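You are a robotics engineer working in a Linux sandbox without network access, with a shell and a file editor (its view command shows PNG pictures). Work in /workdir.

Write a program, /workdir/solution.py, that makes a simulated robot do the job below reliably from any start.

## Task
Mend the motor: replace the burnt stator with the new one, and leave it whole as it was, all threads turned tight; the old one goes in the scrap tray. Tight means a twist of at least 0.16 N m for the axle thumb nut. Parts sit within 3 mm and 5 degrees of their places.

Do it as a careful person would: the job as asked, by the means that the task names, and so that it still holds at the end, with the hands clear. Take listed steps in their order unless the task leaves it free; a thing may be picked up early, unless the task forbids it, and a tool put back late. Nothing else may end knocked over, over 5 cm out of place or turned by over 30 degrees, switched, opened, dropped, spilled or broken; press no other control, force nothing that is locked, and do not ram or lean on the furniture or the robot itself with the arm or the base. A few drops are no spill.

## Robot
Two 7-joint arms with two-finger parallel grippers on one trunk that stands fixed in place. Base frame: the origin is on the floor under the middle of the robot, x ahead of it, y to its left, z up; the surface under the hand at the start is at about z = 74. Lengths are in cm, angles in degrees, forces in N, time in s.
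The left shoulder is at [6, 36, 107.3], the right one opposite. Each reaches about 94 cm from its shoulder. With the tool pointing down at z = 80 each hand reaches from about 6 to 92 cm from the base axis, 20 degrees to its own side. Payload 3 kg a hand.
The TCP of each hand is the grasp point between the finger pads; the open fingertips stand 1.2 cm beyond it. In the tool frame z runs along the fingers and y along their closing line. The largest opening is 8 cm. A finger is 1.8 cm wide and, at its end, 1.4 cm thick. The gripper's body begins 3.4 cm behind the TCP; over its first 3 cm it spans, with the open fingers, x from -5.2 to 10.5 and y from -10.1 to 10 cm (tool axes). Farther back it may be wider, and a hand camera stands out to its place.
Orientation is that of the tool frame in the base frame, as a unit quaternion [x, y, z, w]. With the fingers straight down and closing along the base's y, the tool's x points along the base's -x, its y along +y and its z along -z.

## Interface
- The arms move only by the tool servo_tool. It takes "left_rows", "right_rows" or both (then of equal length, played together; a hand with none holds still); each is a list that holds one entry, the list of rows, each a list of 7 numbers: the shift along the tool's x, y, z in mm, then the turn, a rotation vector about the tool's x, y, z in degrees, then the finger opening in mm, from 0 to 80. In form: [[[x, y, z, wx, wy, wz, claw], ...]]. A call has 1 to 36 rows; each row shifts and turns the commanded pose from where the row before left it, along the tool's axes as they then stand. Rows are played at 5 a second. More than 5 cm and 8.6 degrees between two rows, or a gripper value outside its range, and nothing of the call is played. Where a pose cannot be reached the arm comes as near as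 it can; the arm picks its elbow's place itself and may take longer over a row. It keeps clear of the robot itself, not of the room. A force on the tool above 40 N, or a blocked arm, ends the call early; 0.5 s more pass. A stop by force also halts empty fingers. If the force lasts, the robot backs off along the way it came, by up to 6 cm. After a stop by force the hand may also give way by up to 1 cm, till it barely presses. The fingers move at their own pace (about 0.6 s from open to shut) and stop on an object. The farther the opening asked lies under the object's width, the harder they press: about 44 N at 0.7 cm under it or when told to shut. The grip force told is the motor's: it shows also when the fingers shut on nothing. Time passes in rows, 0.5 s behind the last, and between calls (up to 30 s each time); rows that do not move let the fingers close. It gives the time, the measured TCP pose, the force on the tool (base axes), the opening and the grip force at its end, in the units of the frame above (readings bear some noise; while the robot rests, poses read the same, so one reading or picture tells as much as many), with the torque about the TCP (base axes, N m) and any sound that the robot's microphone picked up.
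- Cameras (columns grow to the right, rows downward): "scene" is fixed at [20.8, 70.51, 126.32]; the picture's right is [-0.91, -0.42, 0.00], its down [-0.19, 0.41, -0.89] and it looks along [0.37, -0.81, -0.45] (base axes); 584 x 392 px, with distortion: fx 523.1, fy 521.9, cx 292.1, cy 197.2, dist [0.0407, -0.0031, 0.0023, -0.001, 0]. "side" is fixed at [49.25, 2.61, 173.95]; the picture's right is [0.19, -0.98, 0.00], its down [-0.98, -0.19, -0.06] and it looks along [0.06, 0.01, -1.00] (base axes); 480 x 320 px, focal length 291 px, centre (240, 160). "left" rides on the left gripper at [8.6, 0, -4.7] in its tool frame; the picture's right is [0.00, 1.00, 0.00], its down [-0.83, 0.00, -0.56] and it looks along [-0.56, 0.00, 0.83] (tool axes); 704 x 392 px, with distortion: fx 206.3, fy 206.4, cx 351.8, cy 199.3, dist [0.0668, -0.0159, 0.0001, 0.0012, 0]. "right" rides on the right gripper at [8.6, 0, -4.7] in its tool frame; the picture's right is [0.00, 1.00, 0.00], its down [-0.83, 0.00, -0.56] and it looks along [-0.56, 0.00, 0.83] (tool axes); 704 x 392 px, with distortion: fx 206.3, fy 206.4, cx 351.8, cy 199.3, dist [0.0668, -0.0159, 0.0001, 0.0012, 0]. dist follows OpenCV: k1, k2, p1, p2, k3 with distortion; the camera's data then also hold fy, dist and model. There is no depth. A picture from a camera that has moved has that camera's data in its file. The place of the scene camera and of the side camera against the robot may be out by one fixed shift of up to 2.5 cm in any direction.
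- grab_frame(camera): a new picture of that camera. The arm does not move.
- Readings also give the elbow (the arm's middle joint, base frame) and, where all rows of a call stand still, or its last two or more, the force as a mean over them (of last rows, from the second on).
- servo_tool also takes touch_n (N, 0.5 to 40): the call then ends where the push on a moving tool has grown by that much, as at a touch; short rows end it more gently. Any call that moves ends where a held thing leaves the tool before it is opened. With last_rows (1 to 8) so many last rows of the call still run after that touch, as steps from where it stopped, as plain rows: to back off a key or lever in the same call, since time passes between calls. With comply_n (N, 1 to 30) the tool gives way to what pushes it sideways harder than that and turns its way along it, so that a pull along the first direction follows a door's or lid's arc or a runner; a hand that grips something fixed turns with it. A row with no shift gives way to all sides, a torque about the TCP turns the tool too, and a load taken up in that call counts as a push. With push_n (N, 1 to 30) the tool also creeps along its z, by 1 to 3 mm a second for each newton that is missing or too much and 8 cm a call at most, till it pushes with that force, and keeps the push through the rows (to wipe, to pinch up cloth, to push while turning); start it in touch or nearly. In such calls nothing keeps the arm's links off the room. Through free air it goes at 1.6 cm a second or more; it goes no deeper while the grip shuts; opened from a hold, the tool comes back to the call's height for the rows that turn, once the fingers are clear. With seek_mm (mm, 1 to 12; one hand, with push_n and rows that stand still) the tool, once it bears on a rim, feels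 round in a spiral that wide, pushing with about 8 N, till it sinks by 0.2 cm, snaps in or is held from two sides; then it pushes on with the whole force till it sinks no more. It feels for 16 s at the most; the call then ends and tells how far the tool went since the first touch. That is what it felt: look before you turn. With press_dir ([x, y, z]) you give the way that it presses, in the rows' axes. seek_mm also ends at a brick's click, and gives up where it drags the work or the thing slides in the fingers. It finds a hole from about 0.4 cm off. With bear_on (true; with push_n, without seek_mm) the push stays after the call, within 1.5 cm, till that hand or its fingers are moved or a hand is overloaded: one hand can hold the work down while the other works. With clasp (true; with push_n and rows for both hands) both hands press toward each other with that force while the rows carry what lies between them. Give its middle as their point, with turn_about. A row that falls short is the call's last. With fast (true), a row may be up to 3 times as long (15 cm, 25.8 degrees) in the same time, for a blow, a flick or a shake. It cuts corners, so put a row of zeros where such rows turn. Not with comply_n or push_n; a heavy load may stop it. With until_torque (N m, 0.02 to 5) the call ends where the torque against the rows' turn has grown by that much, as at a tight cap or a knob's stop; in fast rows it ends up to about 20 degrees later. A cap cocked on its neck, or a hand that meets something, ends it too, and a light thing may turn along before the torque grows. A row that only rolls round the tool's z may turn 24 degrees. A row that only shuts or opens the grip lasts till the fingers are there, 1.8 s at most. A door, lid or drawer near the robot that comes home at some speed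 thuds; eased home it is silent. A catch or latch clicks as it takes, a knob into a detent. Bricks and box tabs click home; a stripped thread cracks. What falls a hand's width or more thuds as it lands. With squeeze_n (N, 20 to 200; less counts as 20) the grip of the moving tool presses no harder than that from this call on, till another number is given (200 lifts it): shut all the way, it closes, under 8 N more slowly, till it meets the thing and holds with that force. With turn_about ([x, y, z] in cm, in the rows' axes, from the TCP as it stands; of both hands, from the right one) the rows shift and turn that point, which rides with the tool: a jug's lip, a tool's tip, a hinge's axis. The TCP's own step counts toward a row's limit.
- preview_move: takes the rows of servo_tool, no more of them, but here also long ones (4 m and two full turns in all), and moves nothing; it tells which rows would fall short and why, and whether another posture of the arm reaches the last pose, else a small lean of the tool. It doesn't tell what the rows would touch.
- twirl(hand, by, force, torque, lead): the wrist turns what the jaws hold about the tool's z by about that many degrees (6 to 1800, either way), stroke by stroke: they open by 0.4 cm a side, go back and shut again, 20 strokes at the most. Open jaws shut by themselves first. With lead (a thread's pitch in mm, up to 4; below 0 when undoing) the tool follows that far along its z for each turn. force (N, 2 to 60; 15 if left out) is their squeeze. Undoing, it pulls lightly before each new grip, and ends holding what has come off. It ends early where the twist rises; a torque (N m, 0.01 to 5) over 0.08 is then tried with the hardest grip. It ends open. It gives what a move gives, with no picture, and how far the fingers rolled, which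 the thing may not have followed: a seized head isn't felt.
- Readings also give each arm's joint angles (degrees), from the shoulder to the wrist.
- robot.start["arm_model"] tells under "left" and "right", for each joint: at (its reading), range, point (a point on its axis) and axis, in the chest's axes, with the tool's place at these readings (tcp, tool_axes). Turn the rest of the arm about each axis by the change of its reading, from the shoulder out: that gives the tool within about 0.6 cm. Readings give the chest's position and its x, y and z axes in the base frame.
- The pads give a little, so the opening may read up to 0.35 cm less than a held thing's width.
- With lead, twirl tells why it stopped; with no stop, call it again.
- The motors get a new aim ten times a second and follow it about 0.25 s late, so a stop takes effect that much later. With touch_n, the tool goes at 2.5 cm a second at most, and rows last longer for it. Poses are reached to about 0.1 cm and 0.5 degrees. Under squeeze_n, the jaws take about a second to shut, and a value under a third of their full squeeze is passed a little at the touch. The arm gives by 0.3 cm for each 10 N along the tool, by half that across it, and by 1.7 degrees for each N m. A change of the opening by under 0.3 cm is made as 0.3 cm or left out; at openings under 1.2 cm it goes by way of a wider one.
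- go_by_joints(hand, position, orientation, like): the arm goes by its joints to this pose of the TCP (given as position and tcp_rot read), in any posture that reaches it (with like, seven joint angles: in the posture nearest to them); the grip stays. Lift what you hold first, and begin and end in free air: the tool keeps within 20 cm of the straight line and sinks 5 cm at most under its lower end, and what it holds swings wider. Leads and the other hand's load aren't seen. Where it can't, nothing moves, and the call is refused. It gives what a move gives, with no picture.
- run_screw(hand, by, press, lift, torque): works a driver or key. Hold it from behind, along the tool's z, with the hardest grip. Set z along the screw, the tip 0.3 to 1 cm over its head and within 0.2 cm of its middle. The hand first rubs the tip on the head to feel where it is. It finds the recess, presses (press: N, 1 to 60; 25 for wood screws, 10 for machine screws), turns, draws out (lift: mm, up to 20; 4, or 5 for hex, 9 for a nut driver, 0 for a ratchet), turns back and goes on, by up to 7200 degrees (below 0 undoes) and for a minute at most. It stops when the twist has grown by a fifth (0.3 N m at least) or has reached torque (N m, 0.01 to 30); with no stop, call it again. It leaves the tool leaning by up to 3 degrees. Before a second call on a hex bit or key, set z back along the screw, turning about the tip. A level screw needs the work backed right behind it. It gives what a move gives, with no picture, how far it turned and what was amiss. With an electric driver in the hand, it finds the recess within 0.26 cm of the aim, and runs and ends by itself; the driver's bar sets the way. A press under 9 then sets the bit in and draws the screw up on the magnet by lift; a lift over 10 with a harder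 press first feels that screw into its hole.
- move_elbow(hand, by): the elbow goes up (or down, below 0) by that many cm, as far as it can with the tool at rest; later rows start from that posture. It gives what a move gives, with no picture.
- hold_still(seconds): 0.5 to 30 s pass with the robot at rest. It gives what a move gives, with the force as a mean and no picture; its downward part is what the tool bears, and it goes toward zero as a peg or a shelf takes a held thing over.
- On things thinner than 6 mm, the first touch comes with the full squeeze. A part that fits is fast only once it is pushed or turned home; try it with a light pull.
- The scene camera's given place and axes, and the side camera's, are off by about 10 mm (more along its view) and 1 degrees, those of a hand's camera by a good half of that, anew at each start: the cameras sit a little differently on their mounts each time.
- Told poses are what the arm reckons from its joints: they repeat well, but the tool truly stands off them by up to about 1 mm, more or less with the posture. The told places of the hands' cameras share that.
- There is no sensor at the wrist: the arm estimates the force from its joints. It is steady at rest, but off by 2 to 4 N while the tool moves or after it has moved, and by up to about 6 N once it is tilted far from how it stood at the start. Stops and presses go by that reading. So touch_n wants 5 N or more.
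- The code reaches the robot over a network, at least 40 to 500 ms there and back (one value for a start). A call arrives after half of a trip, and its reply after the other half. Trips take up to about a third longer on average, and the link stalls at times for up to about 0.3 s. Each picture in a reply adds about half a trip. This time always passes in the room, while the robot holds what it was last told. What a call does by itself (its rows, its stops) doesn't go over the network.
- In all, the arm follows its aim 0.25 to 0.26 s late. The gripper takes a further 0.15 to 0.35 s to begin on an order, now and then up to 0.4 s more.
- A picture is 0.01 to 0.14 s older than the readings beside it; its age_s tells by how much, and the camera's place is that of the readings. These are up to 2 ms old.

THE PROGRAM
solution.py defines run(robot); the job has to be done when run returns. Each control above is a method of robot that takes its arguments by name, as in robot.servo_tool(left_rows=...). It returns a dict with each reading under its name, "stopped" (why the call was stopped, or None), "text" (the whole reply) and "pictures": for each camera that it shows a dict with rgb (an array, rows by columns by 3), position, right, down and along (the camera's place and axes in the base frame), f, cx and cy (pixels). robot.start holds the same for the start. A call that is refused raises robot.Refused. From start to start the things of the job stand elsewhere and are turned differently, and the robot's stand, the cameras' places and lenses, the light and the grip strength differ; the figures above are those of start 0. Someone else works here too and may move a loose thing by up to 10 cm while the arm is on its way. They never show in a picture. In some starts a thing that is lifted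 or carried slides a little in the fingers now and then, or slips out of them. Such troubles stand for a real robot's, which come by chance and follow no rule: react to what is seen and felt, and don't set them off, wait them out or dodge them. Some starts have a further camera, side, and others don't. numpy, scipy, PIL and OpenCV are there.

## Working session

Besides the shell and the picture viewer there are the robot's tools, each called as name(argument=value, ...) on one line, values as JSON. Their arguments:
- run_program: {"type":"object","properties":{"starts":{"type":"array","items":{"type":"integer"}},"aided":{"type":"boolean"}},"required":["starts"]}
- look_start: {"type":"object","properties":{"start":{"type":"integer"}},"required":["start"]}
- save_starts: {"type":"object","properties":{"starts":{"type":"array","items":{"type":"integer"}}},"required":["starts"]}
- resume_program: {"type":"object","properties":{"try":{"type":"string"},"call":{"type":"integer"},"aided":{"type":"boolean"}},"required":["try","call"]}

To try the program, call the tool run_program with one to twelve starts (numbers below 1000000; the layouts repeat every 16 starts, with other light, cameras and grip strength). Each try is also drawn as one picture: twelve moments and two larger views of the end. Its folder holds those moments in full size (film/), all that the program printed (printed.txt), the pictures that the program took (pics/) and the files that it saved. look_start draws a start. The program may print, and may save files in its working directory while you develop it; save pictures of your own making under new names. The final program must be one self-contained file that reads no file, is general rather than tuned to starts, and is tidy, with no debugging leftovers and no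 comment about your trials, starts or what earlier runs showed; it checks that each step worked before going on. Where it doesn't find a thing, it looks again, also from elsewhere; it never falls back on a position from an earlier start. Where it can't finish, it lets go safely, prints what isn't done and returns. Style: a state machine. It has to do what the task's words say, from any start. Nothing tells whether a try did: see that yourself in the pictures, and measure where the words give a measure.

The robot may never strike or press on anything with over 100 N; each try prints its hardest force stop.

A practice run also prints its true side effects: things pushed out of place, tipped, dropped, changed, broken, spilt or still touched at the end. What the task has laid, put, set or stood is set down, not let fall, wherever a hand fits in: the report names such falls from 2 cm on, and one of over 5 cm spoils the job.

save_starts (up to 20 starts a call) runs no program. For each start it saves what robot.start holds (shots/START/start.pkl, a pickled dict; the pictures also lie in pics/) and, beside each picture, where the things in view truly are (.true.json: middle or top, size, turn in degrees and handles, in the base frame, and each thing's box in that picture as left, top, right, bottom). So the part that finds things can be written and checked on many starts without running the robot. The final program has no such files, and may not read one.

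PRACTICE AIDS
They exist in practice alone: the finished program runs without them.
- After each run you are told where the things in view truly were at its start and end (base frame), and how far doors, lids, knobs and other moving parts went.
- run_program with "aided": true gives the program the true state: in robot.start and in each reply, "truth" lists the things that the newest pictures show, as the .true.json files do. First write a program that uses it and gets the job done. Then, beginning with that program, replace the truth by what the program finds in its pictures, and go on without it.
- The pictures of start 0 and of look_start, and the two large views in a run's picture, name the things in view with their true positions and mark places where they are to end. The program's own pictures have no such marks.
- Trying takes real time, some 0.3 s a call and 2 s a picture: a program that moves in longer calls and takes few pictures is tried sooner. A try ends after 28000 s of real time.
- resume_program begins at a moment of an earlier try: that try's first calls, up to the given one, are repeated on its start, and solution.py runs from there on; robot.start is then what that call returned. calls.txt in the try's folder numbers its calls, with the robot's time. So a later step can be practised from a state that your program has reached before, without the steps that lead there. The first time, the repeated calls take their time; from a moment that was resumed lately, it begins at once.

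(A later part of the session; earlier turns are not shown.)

run_program(starts=[177,187,188,189,190,191,192,198,199,200,201,202], aided=true)

```text
start 177: the program ran to its end; ended at 609 s after 332 calls; force stops 0; side effects: none; picture: runs/040_start177/film.png
truly, at the start (base frame, cm): new stator middle [56.7, -10.9, 74.7], turned -9.0 degrees; brass collar middle [70.5, -6.0, 81.5], turned -90.0 degrees; motor bell middle [70.5, -6.0, 79.9], turned -90.0 degrees; axle thumb nut middle [70.5, -6.0, 82.6], turned -90.0 degrees; burnt stator middle [70.5, -6.0, 79.5], turned -90.0 degrees; scrap tray top [72.0, 18.0, 74.4], turned -90.0 degrees; scrap tray middle [72.0, 18.0, 75.5], turned -90.0 degrees
truly, at the end (base frame, cm): new stator middle [70.5, -6.0, 79.5], turned -89.0 degrees; brass collar middle [70.5, -6.0, 81.5], turned -90.0 degrees; motor bell middle [70.5, -6.0, 79.9], turned -28.0 degrees; axle thumb nut middle [70.5, -6.0, 82.6], turned -35.0 degrees; burnt stator middle [72.2, 18.0, 75.1], turned -60.0 degrees; scrap tray top [72.0, 18.0, 74.4], turned -90.0 degrees
END calls 332 t 609 cpu 26

start 187: the program ran to its end; ended at 738 s after 370 calls; force stops 0; side effects: none; picture: runs/040_start187/film.png
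truly, at the start (base frame, cm): new stator middle [69.6, -23.2, 74.7], turned -4.0 degrees; brass collar middle [75.5, -6.0, 81.5], turned -90.0 degrees; motor bell middle [75.5, -6.0, 79.9], turned -90.0 degrees; axle thumb nut middle [75.5, -6.0, 82.6], turned -90.0 degrees; burnt stator middle [75.5, -6.0, 79.5], turned -90.0 degrees; scrap tray top [77.0, 18.0, 74.4], turned -90.0 degrees; scrap tray middle [77.0, 18.0, 75.5], turned -90.0 degrees
truly, at the end (base frame, cm): new stator middle [75.5, -6.0, 79.5], turned -91.0 degrees; brass collar middle [75.5, -6.0, 81.5], turned -90.0 degrees; motor bell middle [75.5, -6.0, 79.9], turned -91.0 degrees; axle thumb nut middle [75.5, -6.0, 82.6], turned -81.0 degrees; burnt stator middle [76.9, 17.8, 75.1], turned -60.0 degrees; scrap tray top [77.0, 18.0, 74.4], turned -90.0 degrees
END calls 370 t 738 cpu 27

start 188: the program ran to its end; ended at 707 s after 347 calls; force stops 0; side effects: none; picture: runs/040_start188/film.png
truly, at the start (base frame, cm): new stator middle [62.4, -28.9, 74.7], turned -126.0 degrees; brass collar middle [80.5, -11.0, 81.5], turned -90.0 degrees; motor bell middle [80.5, -11.0, 79.9], turned -90.0 degrees; axle thumb nut middle [80.5, -11.0, 82.6], turned -90.0 degrees; burnt stator middle [80.5, -11.0, 79.5], turned -90.0 degrees; scrap tray top [82.0, 13.0, 74.4], turned -90.0 degrees; scrap tray middle [82.0, 13.0, 75.5], turned -90.0 degrees
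truly, at the end (base frame, cm): new stator middle [80.5, -11.0, 79.5], turned -91.0 degrees; brass collar middle [80.5, -11.0, 81.5], turned -147.0 degrees; motor bell middle [80.5, -11.0, 79.9], turned -97.0 degrees; axle thumb nut middle [80.5, -11.0, 82.6], turned 50.0 degrees; burnt stator middle [80.5, 13.1, 75.1], turned -90.0 degrees; scrap tray top [82.0, 13.0, 74.4], turned -90.0 degrees
END calls 347 t 707 cpu 29

start 189: the program ran to its end; ended at 686 s after 352 calls; force stops 0; side effects: none; picture: runs/040_start189/film.png
truly, at the start (base frame, cm): new stator middle [81.1, -25.2, 74.7], turned -98.0 degrees; brass collar middle [75.5, -6.0, 81.5], turned -90.0 degrees; motor bell middle [75.5, -6.0, 79.9], turned -90.0 degrees; axle thumb nut middle [75.5, -6.0, 82.6], turned -90.0 degrees; burnt stator middle [75.5, -6.0, 79.5], turned -90.0 degrees; scrap tray top [77.0, 18.0, 74.4], turned -90.0 degrees; scrap tray middle [77.0, 18.0, 75.5], turned -90.0 degrees
truly, at the end (base frame, cm): new stator middle [75.5, -6.0, 79.5], turned -91.0 degrees; brass collar middle [75.5, -6.0, 81.5], turned -90.0 degrees; motor bell middle [75.5, -6.0, 79.9], turned -92.0 degrees; axle thumb nut middle [75.5, -6.0, 82.6], turned 99.0 degrees; burnt stator middle [77.0, 18.0, 75.1], turned -60.0 degrees; scrap tray top [77.0, 18.0, 74.4], turned -90.0 degrees
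END calls 352 t 686 cpu 25

start 190: the program ran to its end; ended at 621 s after 350 calls; force stops 0; side effects: none; picture: runs/040_start190/film.png
truly, at the start (base frame, cm): new stator middle [68.3, -17.2, 74.7], turned 171.0 degrees; brass collar middle [75.5, -11.0, 81.5], turned -90.0 degrees; motor bell middle [75.5, -11.0, 79.9], turned -90.0 degrees; axle thumb nut middle [75.5, -11.0, 82.6], turned -90.0 degrees; burnt stator middle [75.5, -11.0, 79.5], turned -90.0 degrees; scrap tray top [77.0, 13.0, 74.4], turned -90.0 degrees; scrap tray middle [77.0, 13.0, 75.5], turned -90.0 degrees
truly, at the end (base frame, cm): new stator middle [75.5, -11.0, 79.5], turned -90.0 degrees; brass collar middle [75.5, -11.0, 81.5], turned -90.0 degrees; motor bell middle [75.5, -11.0, 79.9], turned -91.0 degrees; axle thumb nut middle [75.5, -11.0, 82.6], turned -82.0 degrees; burnt stator middle [77.0, 13.1, 75.1], turned -120.0 degrees; scrap tray top [77.0, 13.0, 74.4], turned -90.0 degrees
END calls 350 t 621 cpu 24

start 191: the program ran to its end; ended at 587 s after 316 calls; force stops 0; side effects: none; picture: runs/040_start191/film.png
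truly, at the start (base frame, cm): new stator middle [70.4, -36.4, 74.7], turned 102.0 degrees; brass collar middle [75.5, -11.0, 81.5], turned -90.0 degrees; motor bell middle [75.5, -11.0, 79.9], turned -90.0 degrees; axle thumb nut middle [75.5, -11.0, 82.6], turned -90.0 degrees; burnt stator middle [75.5, -11.0, 79.5], turned -90.0 degrees; scrap tray top [77.0, 13.0, 74.4], turned -90.0 degrees; scrap tray middle [77.0, 13.0, 75.5], turned -90.0 degrees
truly, at the end (base frame, cm): new stator middle [75.5, -11.0, 79.5], turned -90.0 degrees; brass collar middle [75.5, -11.0, 81.5], turned -90.0 degrees; motor bell middle [75.5, -11.0, 79.9], turned -92.0 degrees; axle thumb nut middle [75.5, -11.0, 82.6], turned -82.0 degrees; burnt stator middle [76.9, 12.7, 75.1], turned -60.0 degrees; scrap tray top [77.0, 13.0, 74.4], turned -90.0 degrees
END calls 316 t 587 cpu 24

start 192: the program ran to its end; ended at 655 s after 325 calls; force stops 0; side effects: none; picture: runs/040_start192/film.png
truly, at the start (base frame, cm): new stator middle [47.9, -11.1, 74.7], turned 106.0 degrees; brass collar middle [65.5, -1.0, 81.5], turned -90.0 degrees; motor bell middle [65.5, -1.0, 79.9], turned -90.0 degrees; axle thumb nut middle [65.5, -1.0, 82.6], turned -90.0 degrees; burnt stator middle [65.5, -1.0, 79.5], turned -90.0 degrees; scrap tray top [67.0, 23.0, 74.4], turned -90.0 degrees; scrap tray middle [67.0, 23.0, 75.5], turned -90.0 degrees; leaflet middle [91.5, 8.4, 87.3], turned -74.0 degrees
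truly, at the end (base frame, cm): new stator middle [65.5, -1.0, 79.5], turned -92.0 degrees; brass collar middle [65.5, -1.0, 81.5], turned -90.0 degrees; motor bell middle [65.5, -1.0, 79.9], turned -91.0 degrees; axle thumb nut middle [65.5, -1.0, 82.6], turned -77.0 degrees; burnt stator middle [67.0, 22.9, 75.1], turned -60.0 degrees; scrap tray top [67.0, 23.0, 74.4], turned -90.0 degrees
END calls 325 t 655 cpu 18

start 198: the program ran to its end; ended at 758 s after 374 calls; force stops 0; side effects: none; picture: runs/040_start198/film.png
truly, at the start (base frame, cm): new stator middle [86.0, -23.6, 74.7], turned 30.0 degrees; brass collar middle [75.5, -6.0, 81.5], turned -90.0 degrees; motor bell middle [75.5, -6.0, 79.9], turned -90.0 degrees; axle thumb nut middle [75.5, -6.0, 82.6], turned -90.0 degrees; burnt stator middle [75.5, -6.0, 79.5], turned -90.0 degrees; scrap tray top [77.0, 18.0, 74.4], turned -90.0 degrees; scrap tray middle [77.0, 18.0, 75.5], turned -90.0 degrees
truly, at the end (base frame, cm): new stator middle [75.5, -6.0, 79.5], turned -92.0 degrees; brass collar middle [75.5, -6.0, 81.5], turned -76.0 degrees; motor bell middle [75.5, -6.0, 79.9], turned -91.0 degrees; axle thumb nut middle [75.5, -6.0, 82.6], turned -81.0 degrees; burnt stator middle [76.9, 17.9, 75.1], turned -121.0 degrees; scrap tray top [77.0, 18.0, 74.4], turned -90.0 degrees
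END calls 374 t 758 cpu 35

start 199: the program ran to its end; ended at 673 s after 344 calls; force stops 0; side effects: none; picture: runs/040_start199/film.png
truly, at the start (base frame, cm): new stator middle [65.2, -14.4, 74.7], turned -60.0 degrees; brass collar middle [75.5, -1.0, 81.5], turned -90.0 degrees; motor bell middle [75.5, -1.0, 79.9], turned -90.0 degrees; axle thumb nut middle [75.5, -1.0, 82.6], turned -90.0 degrees; burnt stator middle [75.5, -1.0, 79.5], turned -90.0 degrees; scrap tray top [77.0, 23.0, 74.4], turned -90.0 degrees; scrap tray middle [77.0, 23.0, 75.5], turned -90.0 degrees; leaflet middle [101.6, -6.2, 87.3], turned -71.0 degrees
truly, at the end (base frame, cm): new stator middle [75.5, -1.0, 79.5], turned -90.0 degrees; brass collar middle [75.5, -1.0, 81.5], turned -90.0 degrees; motor bell middle [75.5, -1.0, 79.9], turned -92.0 degrees; axle thumb nut middle [75.5, -1.0, 82.6], turned -80.0 degrees; burnt stator middle [77.0, 23.1, 75.1], turned -60.0 degrees; scrap tray top [77.0, 23.0, 74.4], turned -90.0 degrees
END calls 344 t 673 cpu 21

start 200: the program ran to its end; ended at 625 s after 352 calls; force stops 0; side effects: none; picture: runs/040_start200/film.png
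truly, at the start (base frame, cm): new stator middle [83.8, -2.7, 74.7], turned -94.0 degrees; brass collar middle [75.5, -1.0, 81.5], turned -90.0 degrees; motor bell middle [75.5, -1.0, 79.9], turned -90.0 degrees; axle thumb nut middle [75.5, -1.0, 82.6], turned -90.0 degrees; burnt stator middle [75.5, -1.0, 79.5], turned -90.0 degrees; scrap tray top [77.0, 23.0, 74.4], turned -90.0 degrees; scrap tray middle [77.0, 23.0, 75.5], turned -90.0 degrees
truly, at the end (base frame, cm): new stator middle [75.5, -1.0, 79.5], turned -91.0 degrees; brass collar middle [75.5, -1.0, 81.5], turned -91.0 degrees; motor bell middle [75.5, -1.0, 79.9], turned -91.0 degrees; axle thumb nut middle [75.5, -1.0, 82.6], turned -80.0 degrees; burnt stator middle [77.1, 22.9, 75.1], turned -120.0 degrees; scrap tray top [77.0, 23.0, 74.4], turned -90.0 degrees
END calls 352 t 625 cpu 17

start 201: the program ran to its end; ended at 1115 s after 483 calls; force stops 0; side effects: none; picture: runs/040_start201/film.png
truly, at the start (base frame, cm): new stator middle [58.4, -15.5, 74.7], turned 78.0 degrees; brass collar middle [50.5, -11.0, 81.5], turned -90.0 degrees; motor bell middle [50.5, -11.0, 79.9], turned -90.0 degrees; axle thumb nut middle [50.5, -11.0, 82.6], turned -90.0 degrees; burnt stator middle [50.5, -11.0, 79.5], turned -90.0 degrees; scrap tray top [52.0, 13.0, 74.4], turned -90.0 degrees; scrap tray middle [52.0, 13.0, 75.5], turned -90.0 degrees; leaflet middle [79.7, -10.0, 87.3], turned -103.0 degrees
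truly, at the end (base frame, cm): new stator middle [50.5, -11.0, 79.5], turned -90.0 degrees; brass collar middle [50.5, -11.0, 81.5], turned -90.0 degrees; motor bell middle [50.5, -11.0, 79.9], turned -91.0 degrees; axle thumb nut middle [50.5, -11.0, 82.6], turned -78.0 degrees; burnt stator middle [52.1, 13.1, 75.1], turned 129.0 degrees; scrap tray top [52.0, 13.0, 74.4], turned -90.0 degrees; scrap tray middle [52.0, 13.0, 75.5], turned -90.0 degrees
END calls 483 t 1115 cpu 89

start 202: the program ran to its end; ended at 684 s after 355 calls; force stops 0; side effects: none; picture: runs/040_start202/film.png
truly, at the start (base frame, cm): new stator middle [66.3, -18.0, 74.7], turned 164.0 degrees; brass collar middle [75.5, 4.0, 81.5], turned -90.0 degrees; motor bell middle [75.5, 4.0, 79.9], turned -90.0 degrees; axle thumb nut middle [75.5, 4.0, 82.6], turned -90.0 degrees; burnt stator middle [75.5, 4.0, 79.5], turned -90.0 degrees; scrap tray top [65.4, 4.5, 74.4], turned 89.0 degrees; scrap tray middle [65.4, 4.5, 75.5], turned 89.0 degrees
truly, at the end (base frame, cm): new stator middle [75.5, 4.0, 79.5], turned -90.0 degrees; brass collar middle [75.5, 4.0, 81.5], turned -90.0 degrees; motor bell middle [75.5, 4.0, 79.9], turned -91.0 degrees; axle thumb nut middle [75.5, 4.0, 82.6], turned -79.0 degrees; burnt stator middle [65.5, 4.5, 75.1], turned -61.0 degrees; scrap tray top [65.4, 4.5, 74.4], turned 89.0 degrees
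END calls 355 t 684 cpu 18
```

```bash
cd /workdir; ls; grep -h "Setback\|NOT" runs/040_*/log.txt | head -30; ls runs | tail -20
```

```text
__pycache__
build.sh
dev
main.py
pics
runs
shots
solution.py
src
start0
tmp
Setback in 'park' (thumb nut): it slipped from the fingers
Setback in 'fit_on' (bell): it slipped from the fingers
Setback in 'park' (thumb nut): it slipped from the fingers
Setback in 'pick' (bell): it slipped from the fingers
Setback in 'fit_on' (collar): it slipped from the fingers
Setback in 'fit_on' (new stator): it slipped from the fingers
Setback in 'scrap' (burnt stator): it slipped from the fingers
Setback in 'pick' (burnt stator): it slipped from the fingers
Setback in 'park' (burnt stator): it is not between the fingers
Setback in 'pick' (burnt stator): it slipped from the fingers
Setback in 'park' (burnt stator): it is not between the fingers
Setback in 'pick' (burnt stator): it slipped from the fingers
038_start178
038_start179
038_start180
038_start181
038_start184
038_start185
038_start186
039_start177
040_start177
040_start187
040_start188
040_start189
040_start190
040_start191
040_start192
040_start198
040_start199
040_start200
040_start201
040_start202
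```

```bash
cd /workdir; cat build.sh; ./build.sh final; wc -l solution.py; sed -n 1,420p solution.py
```

```text
#!/bin/bash
cd /workdir; python3 - "$1" <<'P'
import glob,sys
s='\n\n'.join(open(f).read().strip('\n')+'\n' for f in sorted(glob.glob('src/[a-f]_*.py')))
open('main.py','w').write(s)
open('solution.py','w').write(s+(open('dev/suffix.py').read() if sys.argv[1]=='dev' else ''))
P
python3 -m py_compile solution.py && python3 -m pyflakes main.py 2>/dev/null; wc -l main.py
1687 main.py
1687 solution.py
"""Mend the motor: take it apart, scrap the burnt stator, rebuild it round the new one.

Lengths are in cm and angles in degrees, in the robot's base frame. A hand's pose is
(x, y, z, yaw, lean): the TCP, its turn about the vertical, its lean about the closing line.
"""
from contextlib import suppress
from dataclasses import dataclass
from functools import cached_property, lru_cache
from itertools import islice, product

import cv2
import numpy as np
from scipy.spatial.transform import Rotation


class Trouble(Exception):
    """A step did not work out and has to be tried again."""


class OutOfReach(Trouble):
    """The arm fell short of a pose."""


# ---------------------------------------------------------------- geometry

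class Frame:
    """A place and an orientation."""

    def __init__(self, origin, axes):
        self.origin = np.array(origin, float)
        self.axes = np.array(axes, float)

    @classmethod
    def at(cls, x, y, z, yaw=0.0, pitch=0.0):
        return cls((x, y, z), Rotation.from_euler("ZY", (yaw, pitch), degrees=True).as_matrix())

    def __matmul__(self, inner):
        return Frame(self.outward(inner.origin), self.axes @ inner.axes)

    def inverse(self):
        return Frame(self.inward(np.zeros(3)), self.axes.T)

    def outward(self, points):
        return np.asarray(points) @ self.axes.T + self.origin

    def inward(self, points):
        return (np.asarray(points) - self.origin) @ self.axes

    @property
    def yaw(self):
        return np.degrees(np.arctan2(self.axes[1, 0], self.axes[0, 0]))

    @property
    def tilt(self):
        return np.degrees(np.arccos(np.clip(self.axes[2, 2], -1, 1)))


def turned(rotation_vector):
    return Rotation.from_rotvec(rotation_vector, degrees=True).as_matrix()


def wrap(angle, period=360.0):
    return (angle + period / 2) % period - period / 2


def apart(a, b):
    """Distance between two points, seen from above."""
    return np.hypot(a[0] - b[0], a[1] - b[1])


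def ramp(value, low, high):
    return np.clip((value - low) / (high - low), 0, 1)


def arc(radius, height, count, start=0.0, end=360.0):
    """Points on a level arc, and their tangents."""
    angle = np.radians(start + (end - start) * (np.arange(count) + 0.5) / count)
    cos, sin, zero = np.cos(angle), np.sin(angle), np.zeros(count)
    return np.c_[radius * cos, radius * sin, zero + height], np.c_[-sin, cos, zero]


def ring(radius, height, count=16):
    return arc(radius, height, count)[0]


def sides(corners, spacing, trim=0.0):
    """For each side of an anticlockwise polygon: points on it, its direction, its outward normal."""
    corners = np.array(corners, float)
    for a, b in zip(corners, np.roll(corners, -1, axis=0)):
        length = np.linalg.norm(b - a)
        along = (b - a) / length
        count = max(2, round((length - 2 * trim) / spacing))
        steps = trim + (length - 2 * trim) * (np.arange(count) + 0.5) / count
        yield a + steps[:, None] * along, along, np.array([along[1], -along[0]])


def rectangle(half_x, half_y, x=0.0, y=0.0):
    return [(x + half_x, y - half_y), (x + half_x, y + half_y), (x - half_x, y + half_y), (x - half_x, y - half_y)]


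def border(corners, offset, spacing):
    """Points that run round a polygon, so far outside it."""
    return np.vstack([points + offset * out for points, _, out in sides(corners, spacing, max(0.0, -offset))])


def raised(points, height):
    return np.c_[points, np.full(len(points), height)]


# ---------------------------------------------------------------- what the things look like
# Marks are (colour, weight, points): where a thing shows a colour or, weighted below 0, must not.
# Edges carry the way that the colour changes across them, from inside to outside.

BRIGHTER, DARKER = (0.4, 0.5, 0.1), (-0.4, -0.5, -0.1)
REDDER, LESS_RED = (1.0, -0.5, -0.5), (-1.0, 0.5, 0.5)
LESS_YELLOW, ANY = (-0.6, -0.4, 1.0), (0.0, 0.0, 0.0)

TABLE_ABOUT = 74.0
PLATE = (4.47, 9.47, 0.7)
CLAMP, CLAMP_PLACES = (1.76, 0.66, 3.78), (6.64, -4.43)
AXLE_TOP = 8.9
PITCH = 0.125
TRAY, TRAY_WALL, TRAY_FLOOR = (5.5, 6.5, 3.0), 0.7, 0.4
LEAFLET_HALF, LEAFLET_LENGTH, LEAFLET_SLOPE = 21.0, 30.0, 61.5
LEAFLET_PRINTS = (
    ((5.85, 3.05), (19.85, 3.05), (19.85, 9.65), (5.85, 9.65)),
    ((-9.4, 6.7), (0.9, 2.55), (4.35, 5.55), (-6.0, 8.8)),
    ((-19.6, 20.15), (-12.75, 17.65), (-10.6, 19.4), (-17.5, 21.55)),
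    ((3.2, 19.0), (7.3, 19.0), (7.3, 21.9), (3.2, 21.9)),
)


@dataclass(eq=False)
class Part:
    """A round part of the motor. Its frame lies in the middle of its underside."""
    name: str
    radius: float
    height: float
    wall: tuple             # heights between which it has its full radius
    width: float            # across the flats
    flats: tuple            # angle of the first flat, and from one to the next
    seat: float             # height over the table when fitted
    entry: float            # height over the seat at which its bore has to be in line
    tint: str               # the colour that gives it away
    least_tint: float       # how much of that colour, and
    least_share: float      # how much of its outline a picture has to show
    marks: tuple
    circles: tuple          # (radius, height, which stretch shows, colour change)
    underside: tuple = ()   # its circles when upside down, if they differ
    play: float = 0.0       # how far over its seat it may stick
    period: float = 15.0    # turn after which it looks the same
    home: float = 0.0       # its turn against the stand when fitted
    push: float = 0.0       # force that snaps it home, in N
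    frame: Frame = None     # where it lies; None while it is in a hand or missing

    @property
    def flip(self):
        return Frame.at(0, 0, self.height, 0, 180)

    def blot(self, colour):
        """Marks that fit roughly, however it lies."""
        return ((colour, 1.0, np.vstack([ring(0.45 * self.radius, 0, 8), ring(0.75 * self.radius, 0)])),
                (colour, -1.0, ring(1.3 * self.radius + 0.3, 0)))

    def outline(self, eye):
        """The edges that show from an eye: over the part, under it or beside it."""
        rise = (eye[2] - self.height / 2) / np.linalg.norm(eye)
        if rise > 0.25:
            return [circle_edge(*circle, eye) for circle in self.circles]
        if rise < -0.25:
            flip = self.flip
            edges = [circle_edge(*circle, flip.inward(eye)) for circle in self.underside or self.circles]
            return [(flip.outward(points), tangents @ flip.axes.T, change) for points, tangents, change in edges]
        return wall_edges(0.97 * self.radius, *self.wall, eye)

    def skin(self):
        return np.vstack([ring(self.radius * share, height, count)
                          for share, count in ((0.1, 2), (0.55, 12), (1.0, 24)) for height in (0, self.height)])

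    def flat_yaws(self):
        """The yaws at which a hand's fingers meet two flats."""
        first, step = self.flats
        return (self.frame.yaw + first) % step + np.arange(-270, 270, step)


def make_parts():
    stator = dict(radius=2.38, height=1.4, wall=(0.1, 1.3), width=4.6, flats=(0, 30), seat=4.8, entry=1.2, play=1.3)
    burnt = Part(
        "burnt stator", **stator,
        tint="black", least_tint=0.55, least_share=0.4,
        marks=(("black", 1.0, ring(1.75, 1.35)), ("black", -0.5, ring(3.3, 0.7)), ("red", -0.5, ring(1.75, 1.4)),
               ("teal", -0.7, ring(1.13, 1.36))),
        circles=((2.35, 0.05, "near", BRIGHTER), (2.28, 1.25, "far", BRIGHTER)))
    new = Part(
        "new stator", **stator, period=360, home=180,
        tint="copper", least_tint=0.2, least_share=0.58,
        marks=(("teal", 0.5, ring(1.13, 1.36)), ("copper", 0.5, ring(1.75, 1.33))),
        circles=((0.923, 1.364, "all", BRIGHTER), (1.344, 1.35, "all", REDDER),
                 (2.19, 1.21, "near", LESS_RED), (2.173, 1.318, "far", LESS_RED)))
    bell = Part(
        "bell", radius=2.9, height=2.3, wall=(0.0, 2.0), width=5.6, flats=(15, 30), seat=4.7, entry=3.05, play=3.0,
        period=60, home=30, push=30,
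        tint="red", least_tint=0.2, least_share=0.47,
        marks=(("red", 0.7, ring(2.5, 2.0)), ("red", 0.3, ring(0.8, 2.3)), ("red", -0.8, ring(3.8, 1.4))),
        circles=((2.806, 1.44, "near", LESS_RED), (2.698, 2.009, "far", LESS_RED), (2.317, 2.035, "near", REDDER),
                 (1.125, 2.284, "near", DARKER), (0.361, 2.275, "all", REDDER)),
        underside=((2.8, 2.3, "all", ANY), (2.35, 2.3, "all", ANY), (2.75, 0.3, "near", ANY)))
    collar = Part(
        "collar", radius=0.9, height=0.9, wall=(0.0, 0.87), width=1.62, flats=(22.5, 45), seat=7.0, entry=2.0,
        tint="brass", least_tint=0.55, least_share=0.62,
        marks=(("brass", 0.7, ring(0.66, 0.9)), ("shine", 0.5, ring(0.66, 0.9)), ("brass", 0.3, ring(0.66, 0.2)),
               ("brass", -0.7, ring(1.8, 0.45)), ("teal", -1.0, ring(1.3, 0.9))),
        circles=((0.399, 0.871, "all", BRIGHTER), (0.872, 0.848, "far", LESS_YELLOW),
                 (0.858, -0.014, "near", LESS_YELLOW)))
    nut = Part(
        "thumb nut", radius=1.4, height=1.3, wall=(0.3, 1.28), width=2.52, flats=(22.5, 45), seat=7.9, entry=1.0,
        play=1.0,
        tint="steel", least_tint=0.45, least_share=0.65,
        marks=(("steel", 0.6, ring(0.9, 1.3)), ("black", 0.4, ring(0.2, 1.3, 6)), ("black", -0.5, ring(0.9, 1.3)),
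               ("steel", -0.3, ring(2.4, 0.65))),
        circles=((0.402, 1.274, "all", BRIGHTER), (1.358, 1.271, "all", ANY), (1.381, 0.289, "near", ANY)),
        underside=((0.402, 1.3, "all", BRIGHTER), (0.78, 1.3, "all", ANY), (1.37, 1.0, "all", ANY),
                   (1.37, 0.02, "near", ANY)))
    return burnt, new, bell, collar, nut


def circle_edge(radius, height, stretch, change, eye):
    bearing = np.degrees(np.arctan2(eye[1], eye[0]))
    half = np.degrees(np.arccos(min(1.0, radius / max(np.hypot(eye[0], eye[1]), 1e-6))))
    start, end = {"all": (0, 360), "near": (-0.85 * half, 0.85 * half), "far": (half, 360 - half)}[stretch]
    count = max(2, round((end - start) / 360 * (16 + 20 * radius)))
    return *arc(radius, height, count, bearing + start, bearing + end), change


def wall_edges(radius, low, high, eye):
    """The outline of a drum that is seen from the side."""
    bearing = np.degrees(np.arctan2(eye[1], eye[0]))
    half = np.degrees(np.arccos(min(1.0, radius / np.hypot(eye[0], eye[1]))))
    flanks = np.vstack([arc(radius, height, 2, bearing - 2 * half, bearing + 2 * half)[0]
                        for height in np.arange(low + 0.1, high, 0.1)])
    return [(flanks, np.tile([0, 0, 1.0], (len(flanks), 1)), ANY),
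            *(circle_edge(radius, height, "near", ANY, eye) for height in (low, high))]


def box_edges(corners, low, high, change, eye, trim):
    """The outline of a block: the foot of the sides that face the eye, the top of the others."""
    return [(raised(points, low if (eye[:2] - points[0]) @ out > 0 else high),
             np.tile([*along, 0], (len(points), 1)), change)
            for points, along, out in sides(corners, 0.4, trim)]


def plate_outline(eye):
    return box_edges(rectangle(*PLATE[:2]), 0, PLATE[2], BRIGHTER, eye, 0.5)


def stand_outline(eye):
    return plate_outline(eye) + [edge for y in CLAMP_PLACES for edge in box_edges(
        rectangle(*CLAMP[:2], y=y), CLAMP[2], CLAMP[2], DARKER, eye, 0.15)]


def motor_outline(eye):
    circles = ((2.8, 6.1, "near", LESS_RED), (2.8, 6.57, "far", LESS_RED),
               (1.36, 9.2, "all", ANY), (0.42, 9.2, "all", BRIGHTER))
    return stand_outline(eye) + [circle_edge(*circle, eye) for circle in circles]


def tray_outline(eye):
    """The rim of the sides that face away; of the others the ends of the foot, clear of the label."""
    rims, feet = (sides(rectangle(TRAY[0] - inset, TRAY[1] - inset), 0.25, 1.2) for inset in (0.07, 0.3))
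    edges = []
    for (rim, along, out), (foot, _, _) in zip(rims, feet):
        facing = (eye[:2] - foot[0]) @ out > 0.08 * eye[2]
        points = raised(foot[np.abs(foot @ along) > 3.1], 0.05) if facing else raised(rim, TRAY[2] - 0.05)
        edges.append((points, np.tile([*along, 0], (len(points), 1)), LESS_RED))
    return edges


def on_leaflet(points):
    """From places on the leaflet (to the right, up the slope) to its frame, which lies at its foot."""
    right, up = np.asarray(points, float).T
    slope = np.radians(LEAFLET_SLOPE)
    return np.c_[up * np.cos(slope), -right, up * np.sin(slope)]


PLATE_MARKS = (("blue", 1.0, raised(border(rectangle(*PLATE[:2]), -0.7, 1.5), PLATE[2])),
               ("blue", -1.0, raised(border(rectangle(*PLATE[:2]), 1.0, 1.5), 0.0)))
MOTOR_MARKS = (*((colour, 0.85 * weight, points) for colour, weight, points in PLATE_MARKS),
               ("red", 0.15, ring(2.55, 6.5)))
TRAY_MARKS = (("red", 0.6, raised(border(rectangle(*TRAY[:2]), -0.6, 1.5), TRAY[2])),
              ("red", 0.4, raised(border(rectangle(*TRAY[:2]), -0.6, 1.5), 0.0)),
              ("red", -0.8, raised(border(rectangle(*TRAY[:2]), 1.3, 1.5), TRAY[2] / 2)))
LEAFLET_MARKS = tuple(("ink", weight, on_leaflet(np.vstack([border(p, offset, 1.5) for p in LEAFLET_PRINTS])))
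                      for weight, offset in ((1.0, -0.6), (-1.0, 0.8)))


# ---------------------------------------------------------------- vision

MOUNT_SPREAD = (0.7, 0.7, 0.7, 0.6, 0.6, 0.6)
FIXED = (0, 0, 0, 0, 0, 0)
NEARLY_FIXED = (0.3, 0.3, 0, 0, 0, 0.5)
SLIDING = (1, 1, 0, 0, 0, 0)
SLIDING_TURNING = (1, 1, 0, 0, 0, 5)
FLOATING = (1, 1, 0.5, 0, 0, 0)
TUMBLING = (1, 1, 1, 20, 20, 20)
ON_AXLE = (0.03, 0.03, 0.5, 0, 0, 0)
CLOSING_IN = (7, 4, 2.5, 1.5)               # how far round an outline its edges are sought, in pixels
ATTITUDES = [(yaw, tilt) for tilt, step in ((0, 360), (30, 60), (60, 45), (90, 45), (120, 45), (150, 60), (180, 360))
             for yaw in range(0, 360, step)]


class View:
    """A picture of a hand's camera. The mount holds how that camera sits off its told place."""

    def __init__(self, picture, mount, fingers):
        rgb = picture["rgb"].astype(np.float32)
        patch = rgb[20:235:4, 120:584:4].reshape(-1, 3)
        patch = patch[at_most(np.ptp(patch, axis=1) / (patch.max(axis=1) + 1), 0.4)]
        patch = patch[at_most(patch.max(axis=1), 245)]
        level = patch.sum(axis=1)
        self.image = rgb / np.median(patch[level >= np.median(level)], axis=0)
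        self.blurred = {1.0: self.image}
        self.glare = rgb.max(axis=2) > 248
        u, _, v = np.linalg.svd(np.array([picture["right"], picture["down"], picture["along"]], float).T)
        self.told = Frame(picture["position"], u @ v)
        self.focal = np.array([picture["f"], picture.get("fy", picture["f"])])
        self.centre = np.array([picture["cx"], picture["cy"]]) - 0.5
        self.distortion = np.array(picture.get("dist", np.zeros(5)), float)
        self.mount = mount
        self.fingers = fingers

    @property
    def camera(self):
        return self.told @ Frame(self.mount[:3], turned(self.mount[3:]))

    def project(self, points):
        """Pixels of points; those outside the field of view land far off the picture."""
        local = self.camera.inward(points)
        x, y = (local[..., k] / np.maximum(local[..., 2], 1e-3) for k in (0, 1))
        r2 = np.minimum(x * x + y * y, 4.0)
        k1, k2, p1, p2, k3 = self.distortion
        gain = 1 + r2 * (k1 + r2 * (k2 + r2 * k3))
        bent = np.stack([x * gain + 2 * p1 * x * y + p2 * (r2 + 2 * x * x),
                         y * gain + 2 * p2 * x * y + p1 * (r2 + 2 * y * y)], axis=-1)
        return np.clip(bent * self.focal + self.centre, -5000, 5000)

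    @cached_property
    def colours(self):
        """How much each pixel shows each colour (0 to 1), with the table top taken as white."""
        r, g, b = cv2.split(cv2.GaussianBlur(self.image, (0, 0), 0.6) + 0.04)
        red, blue, light = np.log(r / g), np.log(b / g), (r + g + b) / 3 - 0.04
        cold = blue - red
        shine = ramp(light, 1.12, 1.2) * (cv2.morphologyEx(light, cv2.MORPH_TOPHAT, np.ones((41, 41), np.uint8)) > 0.15)
        steepness = np.hypot(*np.gradient(np.log(cv2.GaussianBlur(light, (0, 0), 1.2) + 0.1)))
        return {
            "blue": ramp(cold, 0.18, 0.3) * ramp(blue, 0.08, 0.16),
            "red": ramp(red, 0.2, 0.4) * ramp(blue, -0.35, -0.15),
            "teal": ramp(red, -0.08, -0.2) * ramp(blue, 0.18, 0.08),
            "copper": ramp(red, 0.25, 0.45) * ramp(blue, -0.1, -0.3),
            "yellow": ramp(red, 0.42, 0.3) * ramp(blue, -0.15, -0.33),
            "brass": ramp(blue, -0.1, -0.28) * ramp(red + blue, 0.05, -0.1),
            "steel": np.maximum(ramp(cold, 0.05, 0.12) * ramp(cold, 0.38, 0.28) * ramp(light, 0.15, 0.3), shine),
            "shine": shine,
            "black": ramp(light, 0.28, 0.14),
            "ink": ramp(light, 0.48, 0.3),
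            "table": np.maximum(ramp(np.hypot(red, blue), 0.11, 0.07) * ramp(light, 0.25, 0.4), self.glare),
            "detail": ramp(cv2.morphologyEx(steepness, cv2.MORPH_CLOSE, np.ones((15, 15), np.uint8)), 0.018, 0.032),
            "light": light,
        }

    def clear_of(self, bodies):
        """Which pixels show neither the fingers nor one of these convex bodies."""
        clear = np.ones(self.glare.shape, np.float32)
        for points in (*self.fingers, *bodies):
            points = points[self.camera.inward(points)[:, 2] > 1]
            if len(points) > 2:
                cv2.fillConvexPoly(clear, cv2.convexHull(self.project(points).astype(np.int32)), 0)
        return clear

    def sample(self, colour, points):
        return pick(self.colours[colour], np.atleast_2d(self.project(points)))

    def find_edges(self, points, tangents, changes, radius):
        """The strongest edge across each point of an outline: its pixel, its normal, its weight."""
        pixels = self.project(points)
        along = self.project(points + 0.01 * tangents) - pixels
        along /= np.maximum(np.linalg.norm(along, axis=1, keepdims=True), 1e-9)
        normals = np.c_[-along[:, 1], along[:, 0]]
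        scale = max(1.0, radius / 5)
        if scale not in self.blurred:
            self.blurred[scale] = cv2.GaussianBlur(self.image, (0, 0), 0.7 * scale)
        image = self.blurred[scale]
        steps = np.arange(-radius / scale - 1, radius / scale + 1.01, 0.25) * scale
        line = pixels[:, None] + steps[:, None] * normals[:, None]
        profile = sum(pick(image, line + k * along[:, None], cv2.INTER_CUBIC) for k in (-1, 0, 1)) / 3
        slope, steps = profile[:, 6:] - profile[:, :-6], steps[3:-3]
        strength = np.where(changes.any(axis=1)[:, None], (slope * changes[:, None]).sum(axis=2),
                            np.linalg.norm(slope, axis=2) / np.sqrt(3))
        best = np.clip((strength * (1 - 0.3 * (steps / radius) ** 2)).argmax(axis=1), 1, len(steps) - 2)
        before, peak, after = (strength[np.arange(len(best)), best + k] for k in (-1, 0, 1))
        summit = np.clip((before - after) / np.minimum(before - 2 * peak + after, -1e-9), -4, 4) / 8
        offset = steps[best] + summit * scale
        inside = ((pixels > 4) & (pixels < np.array(self.glare.shape[::-1]) - 5)).all(axis=1)
        weight = ramp(peak, 0.015, 0.1) * (np.abs(offset) < radius) * inside
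        return pixels + offset[:, None] * normals, normals, weight, inside


def at_most(values, limit):
    """Which values keep under a limit; a fifth of them at least."""
    return values <= max(limit, np.percentile(values, 20))


def pick(image, pixels, method=cv2.INTER_LINEAR):
    pixels = pixels.astype(np.float32)
    grid = pixels.reshape(len(pixels), -1, 2)
    values = cv2.remap(image.astype(np.float32, copy=False), grid, None, method)
    return values.reshape(pixels.shape[:-1] + image.shape[2:])


def match(views, marks, frame):
    return np.mean([sum(weight * view.sample(colour, frame.outward(points)).mean()
```

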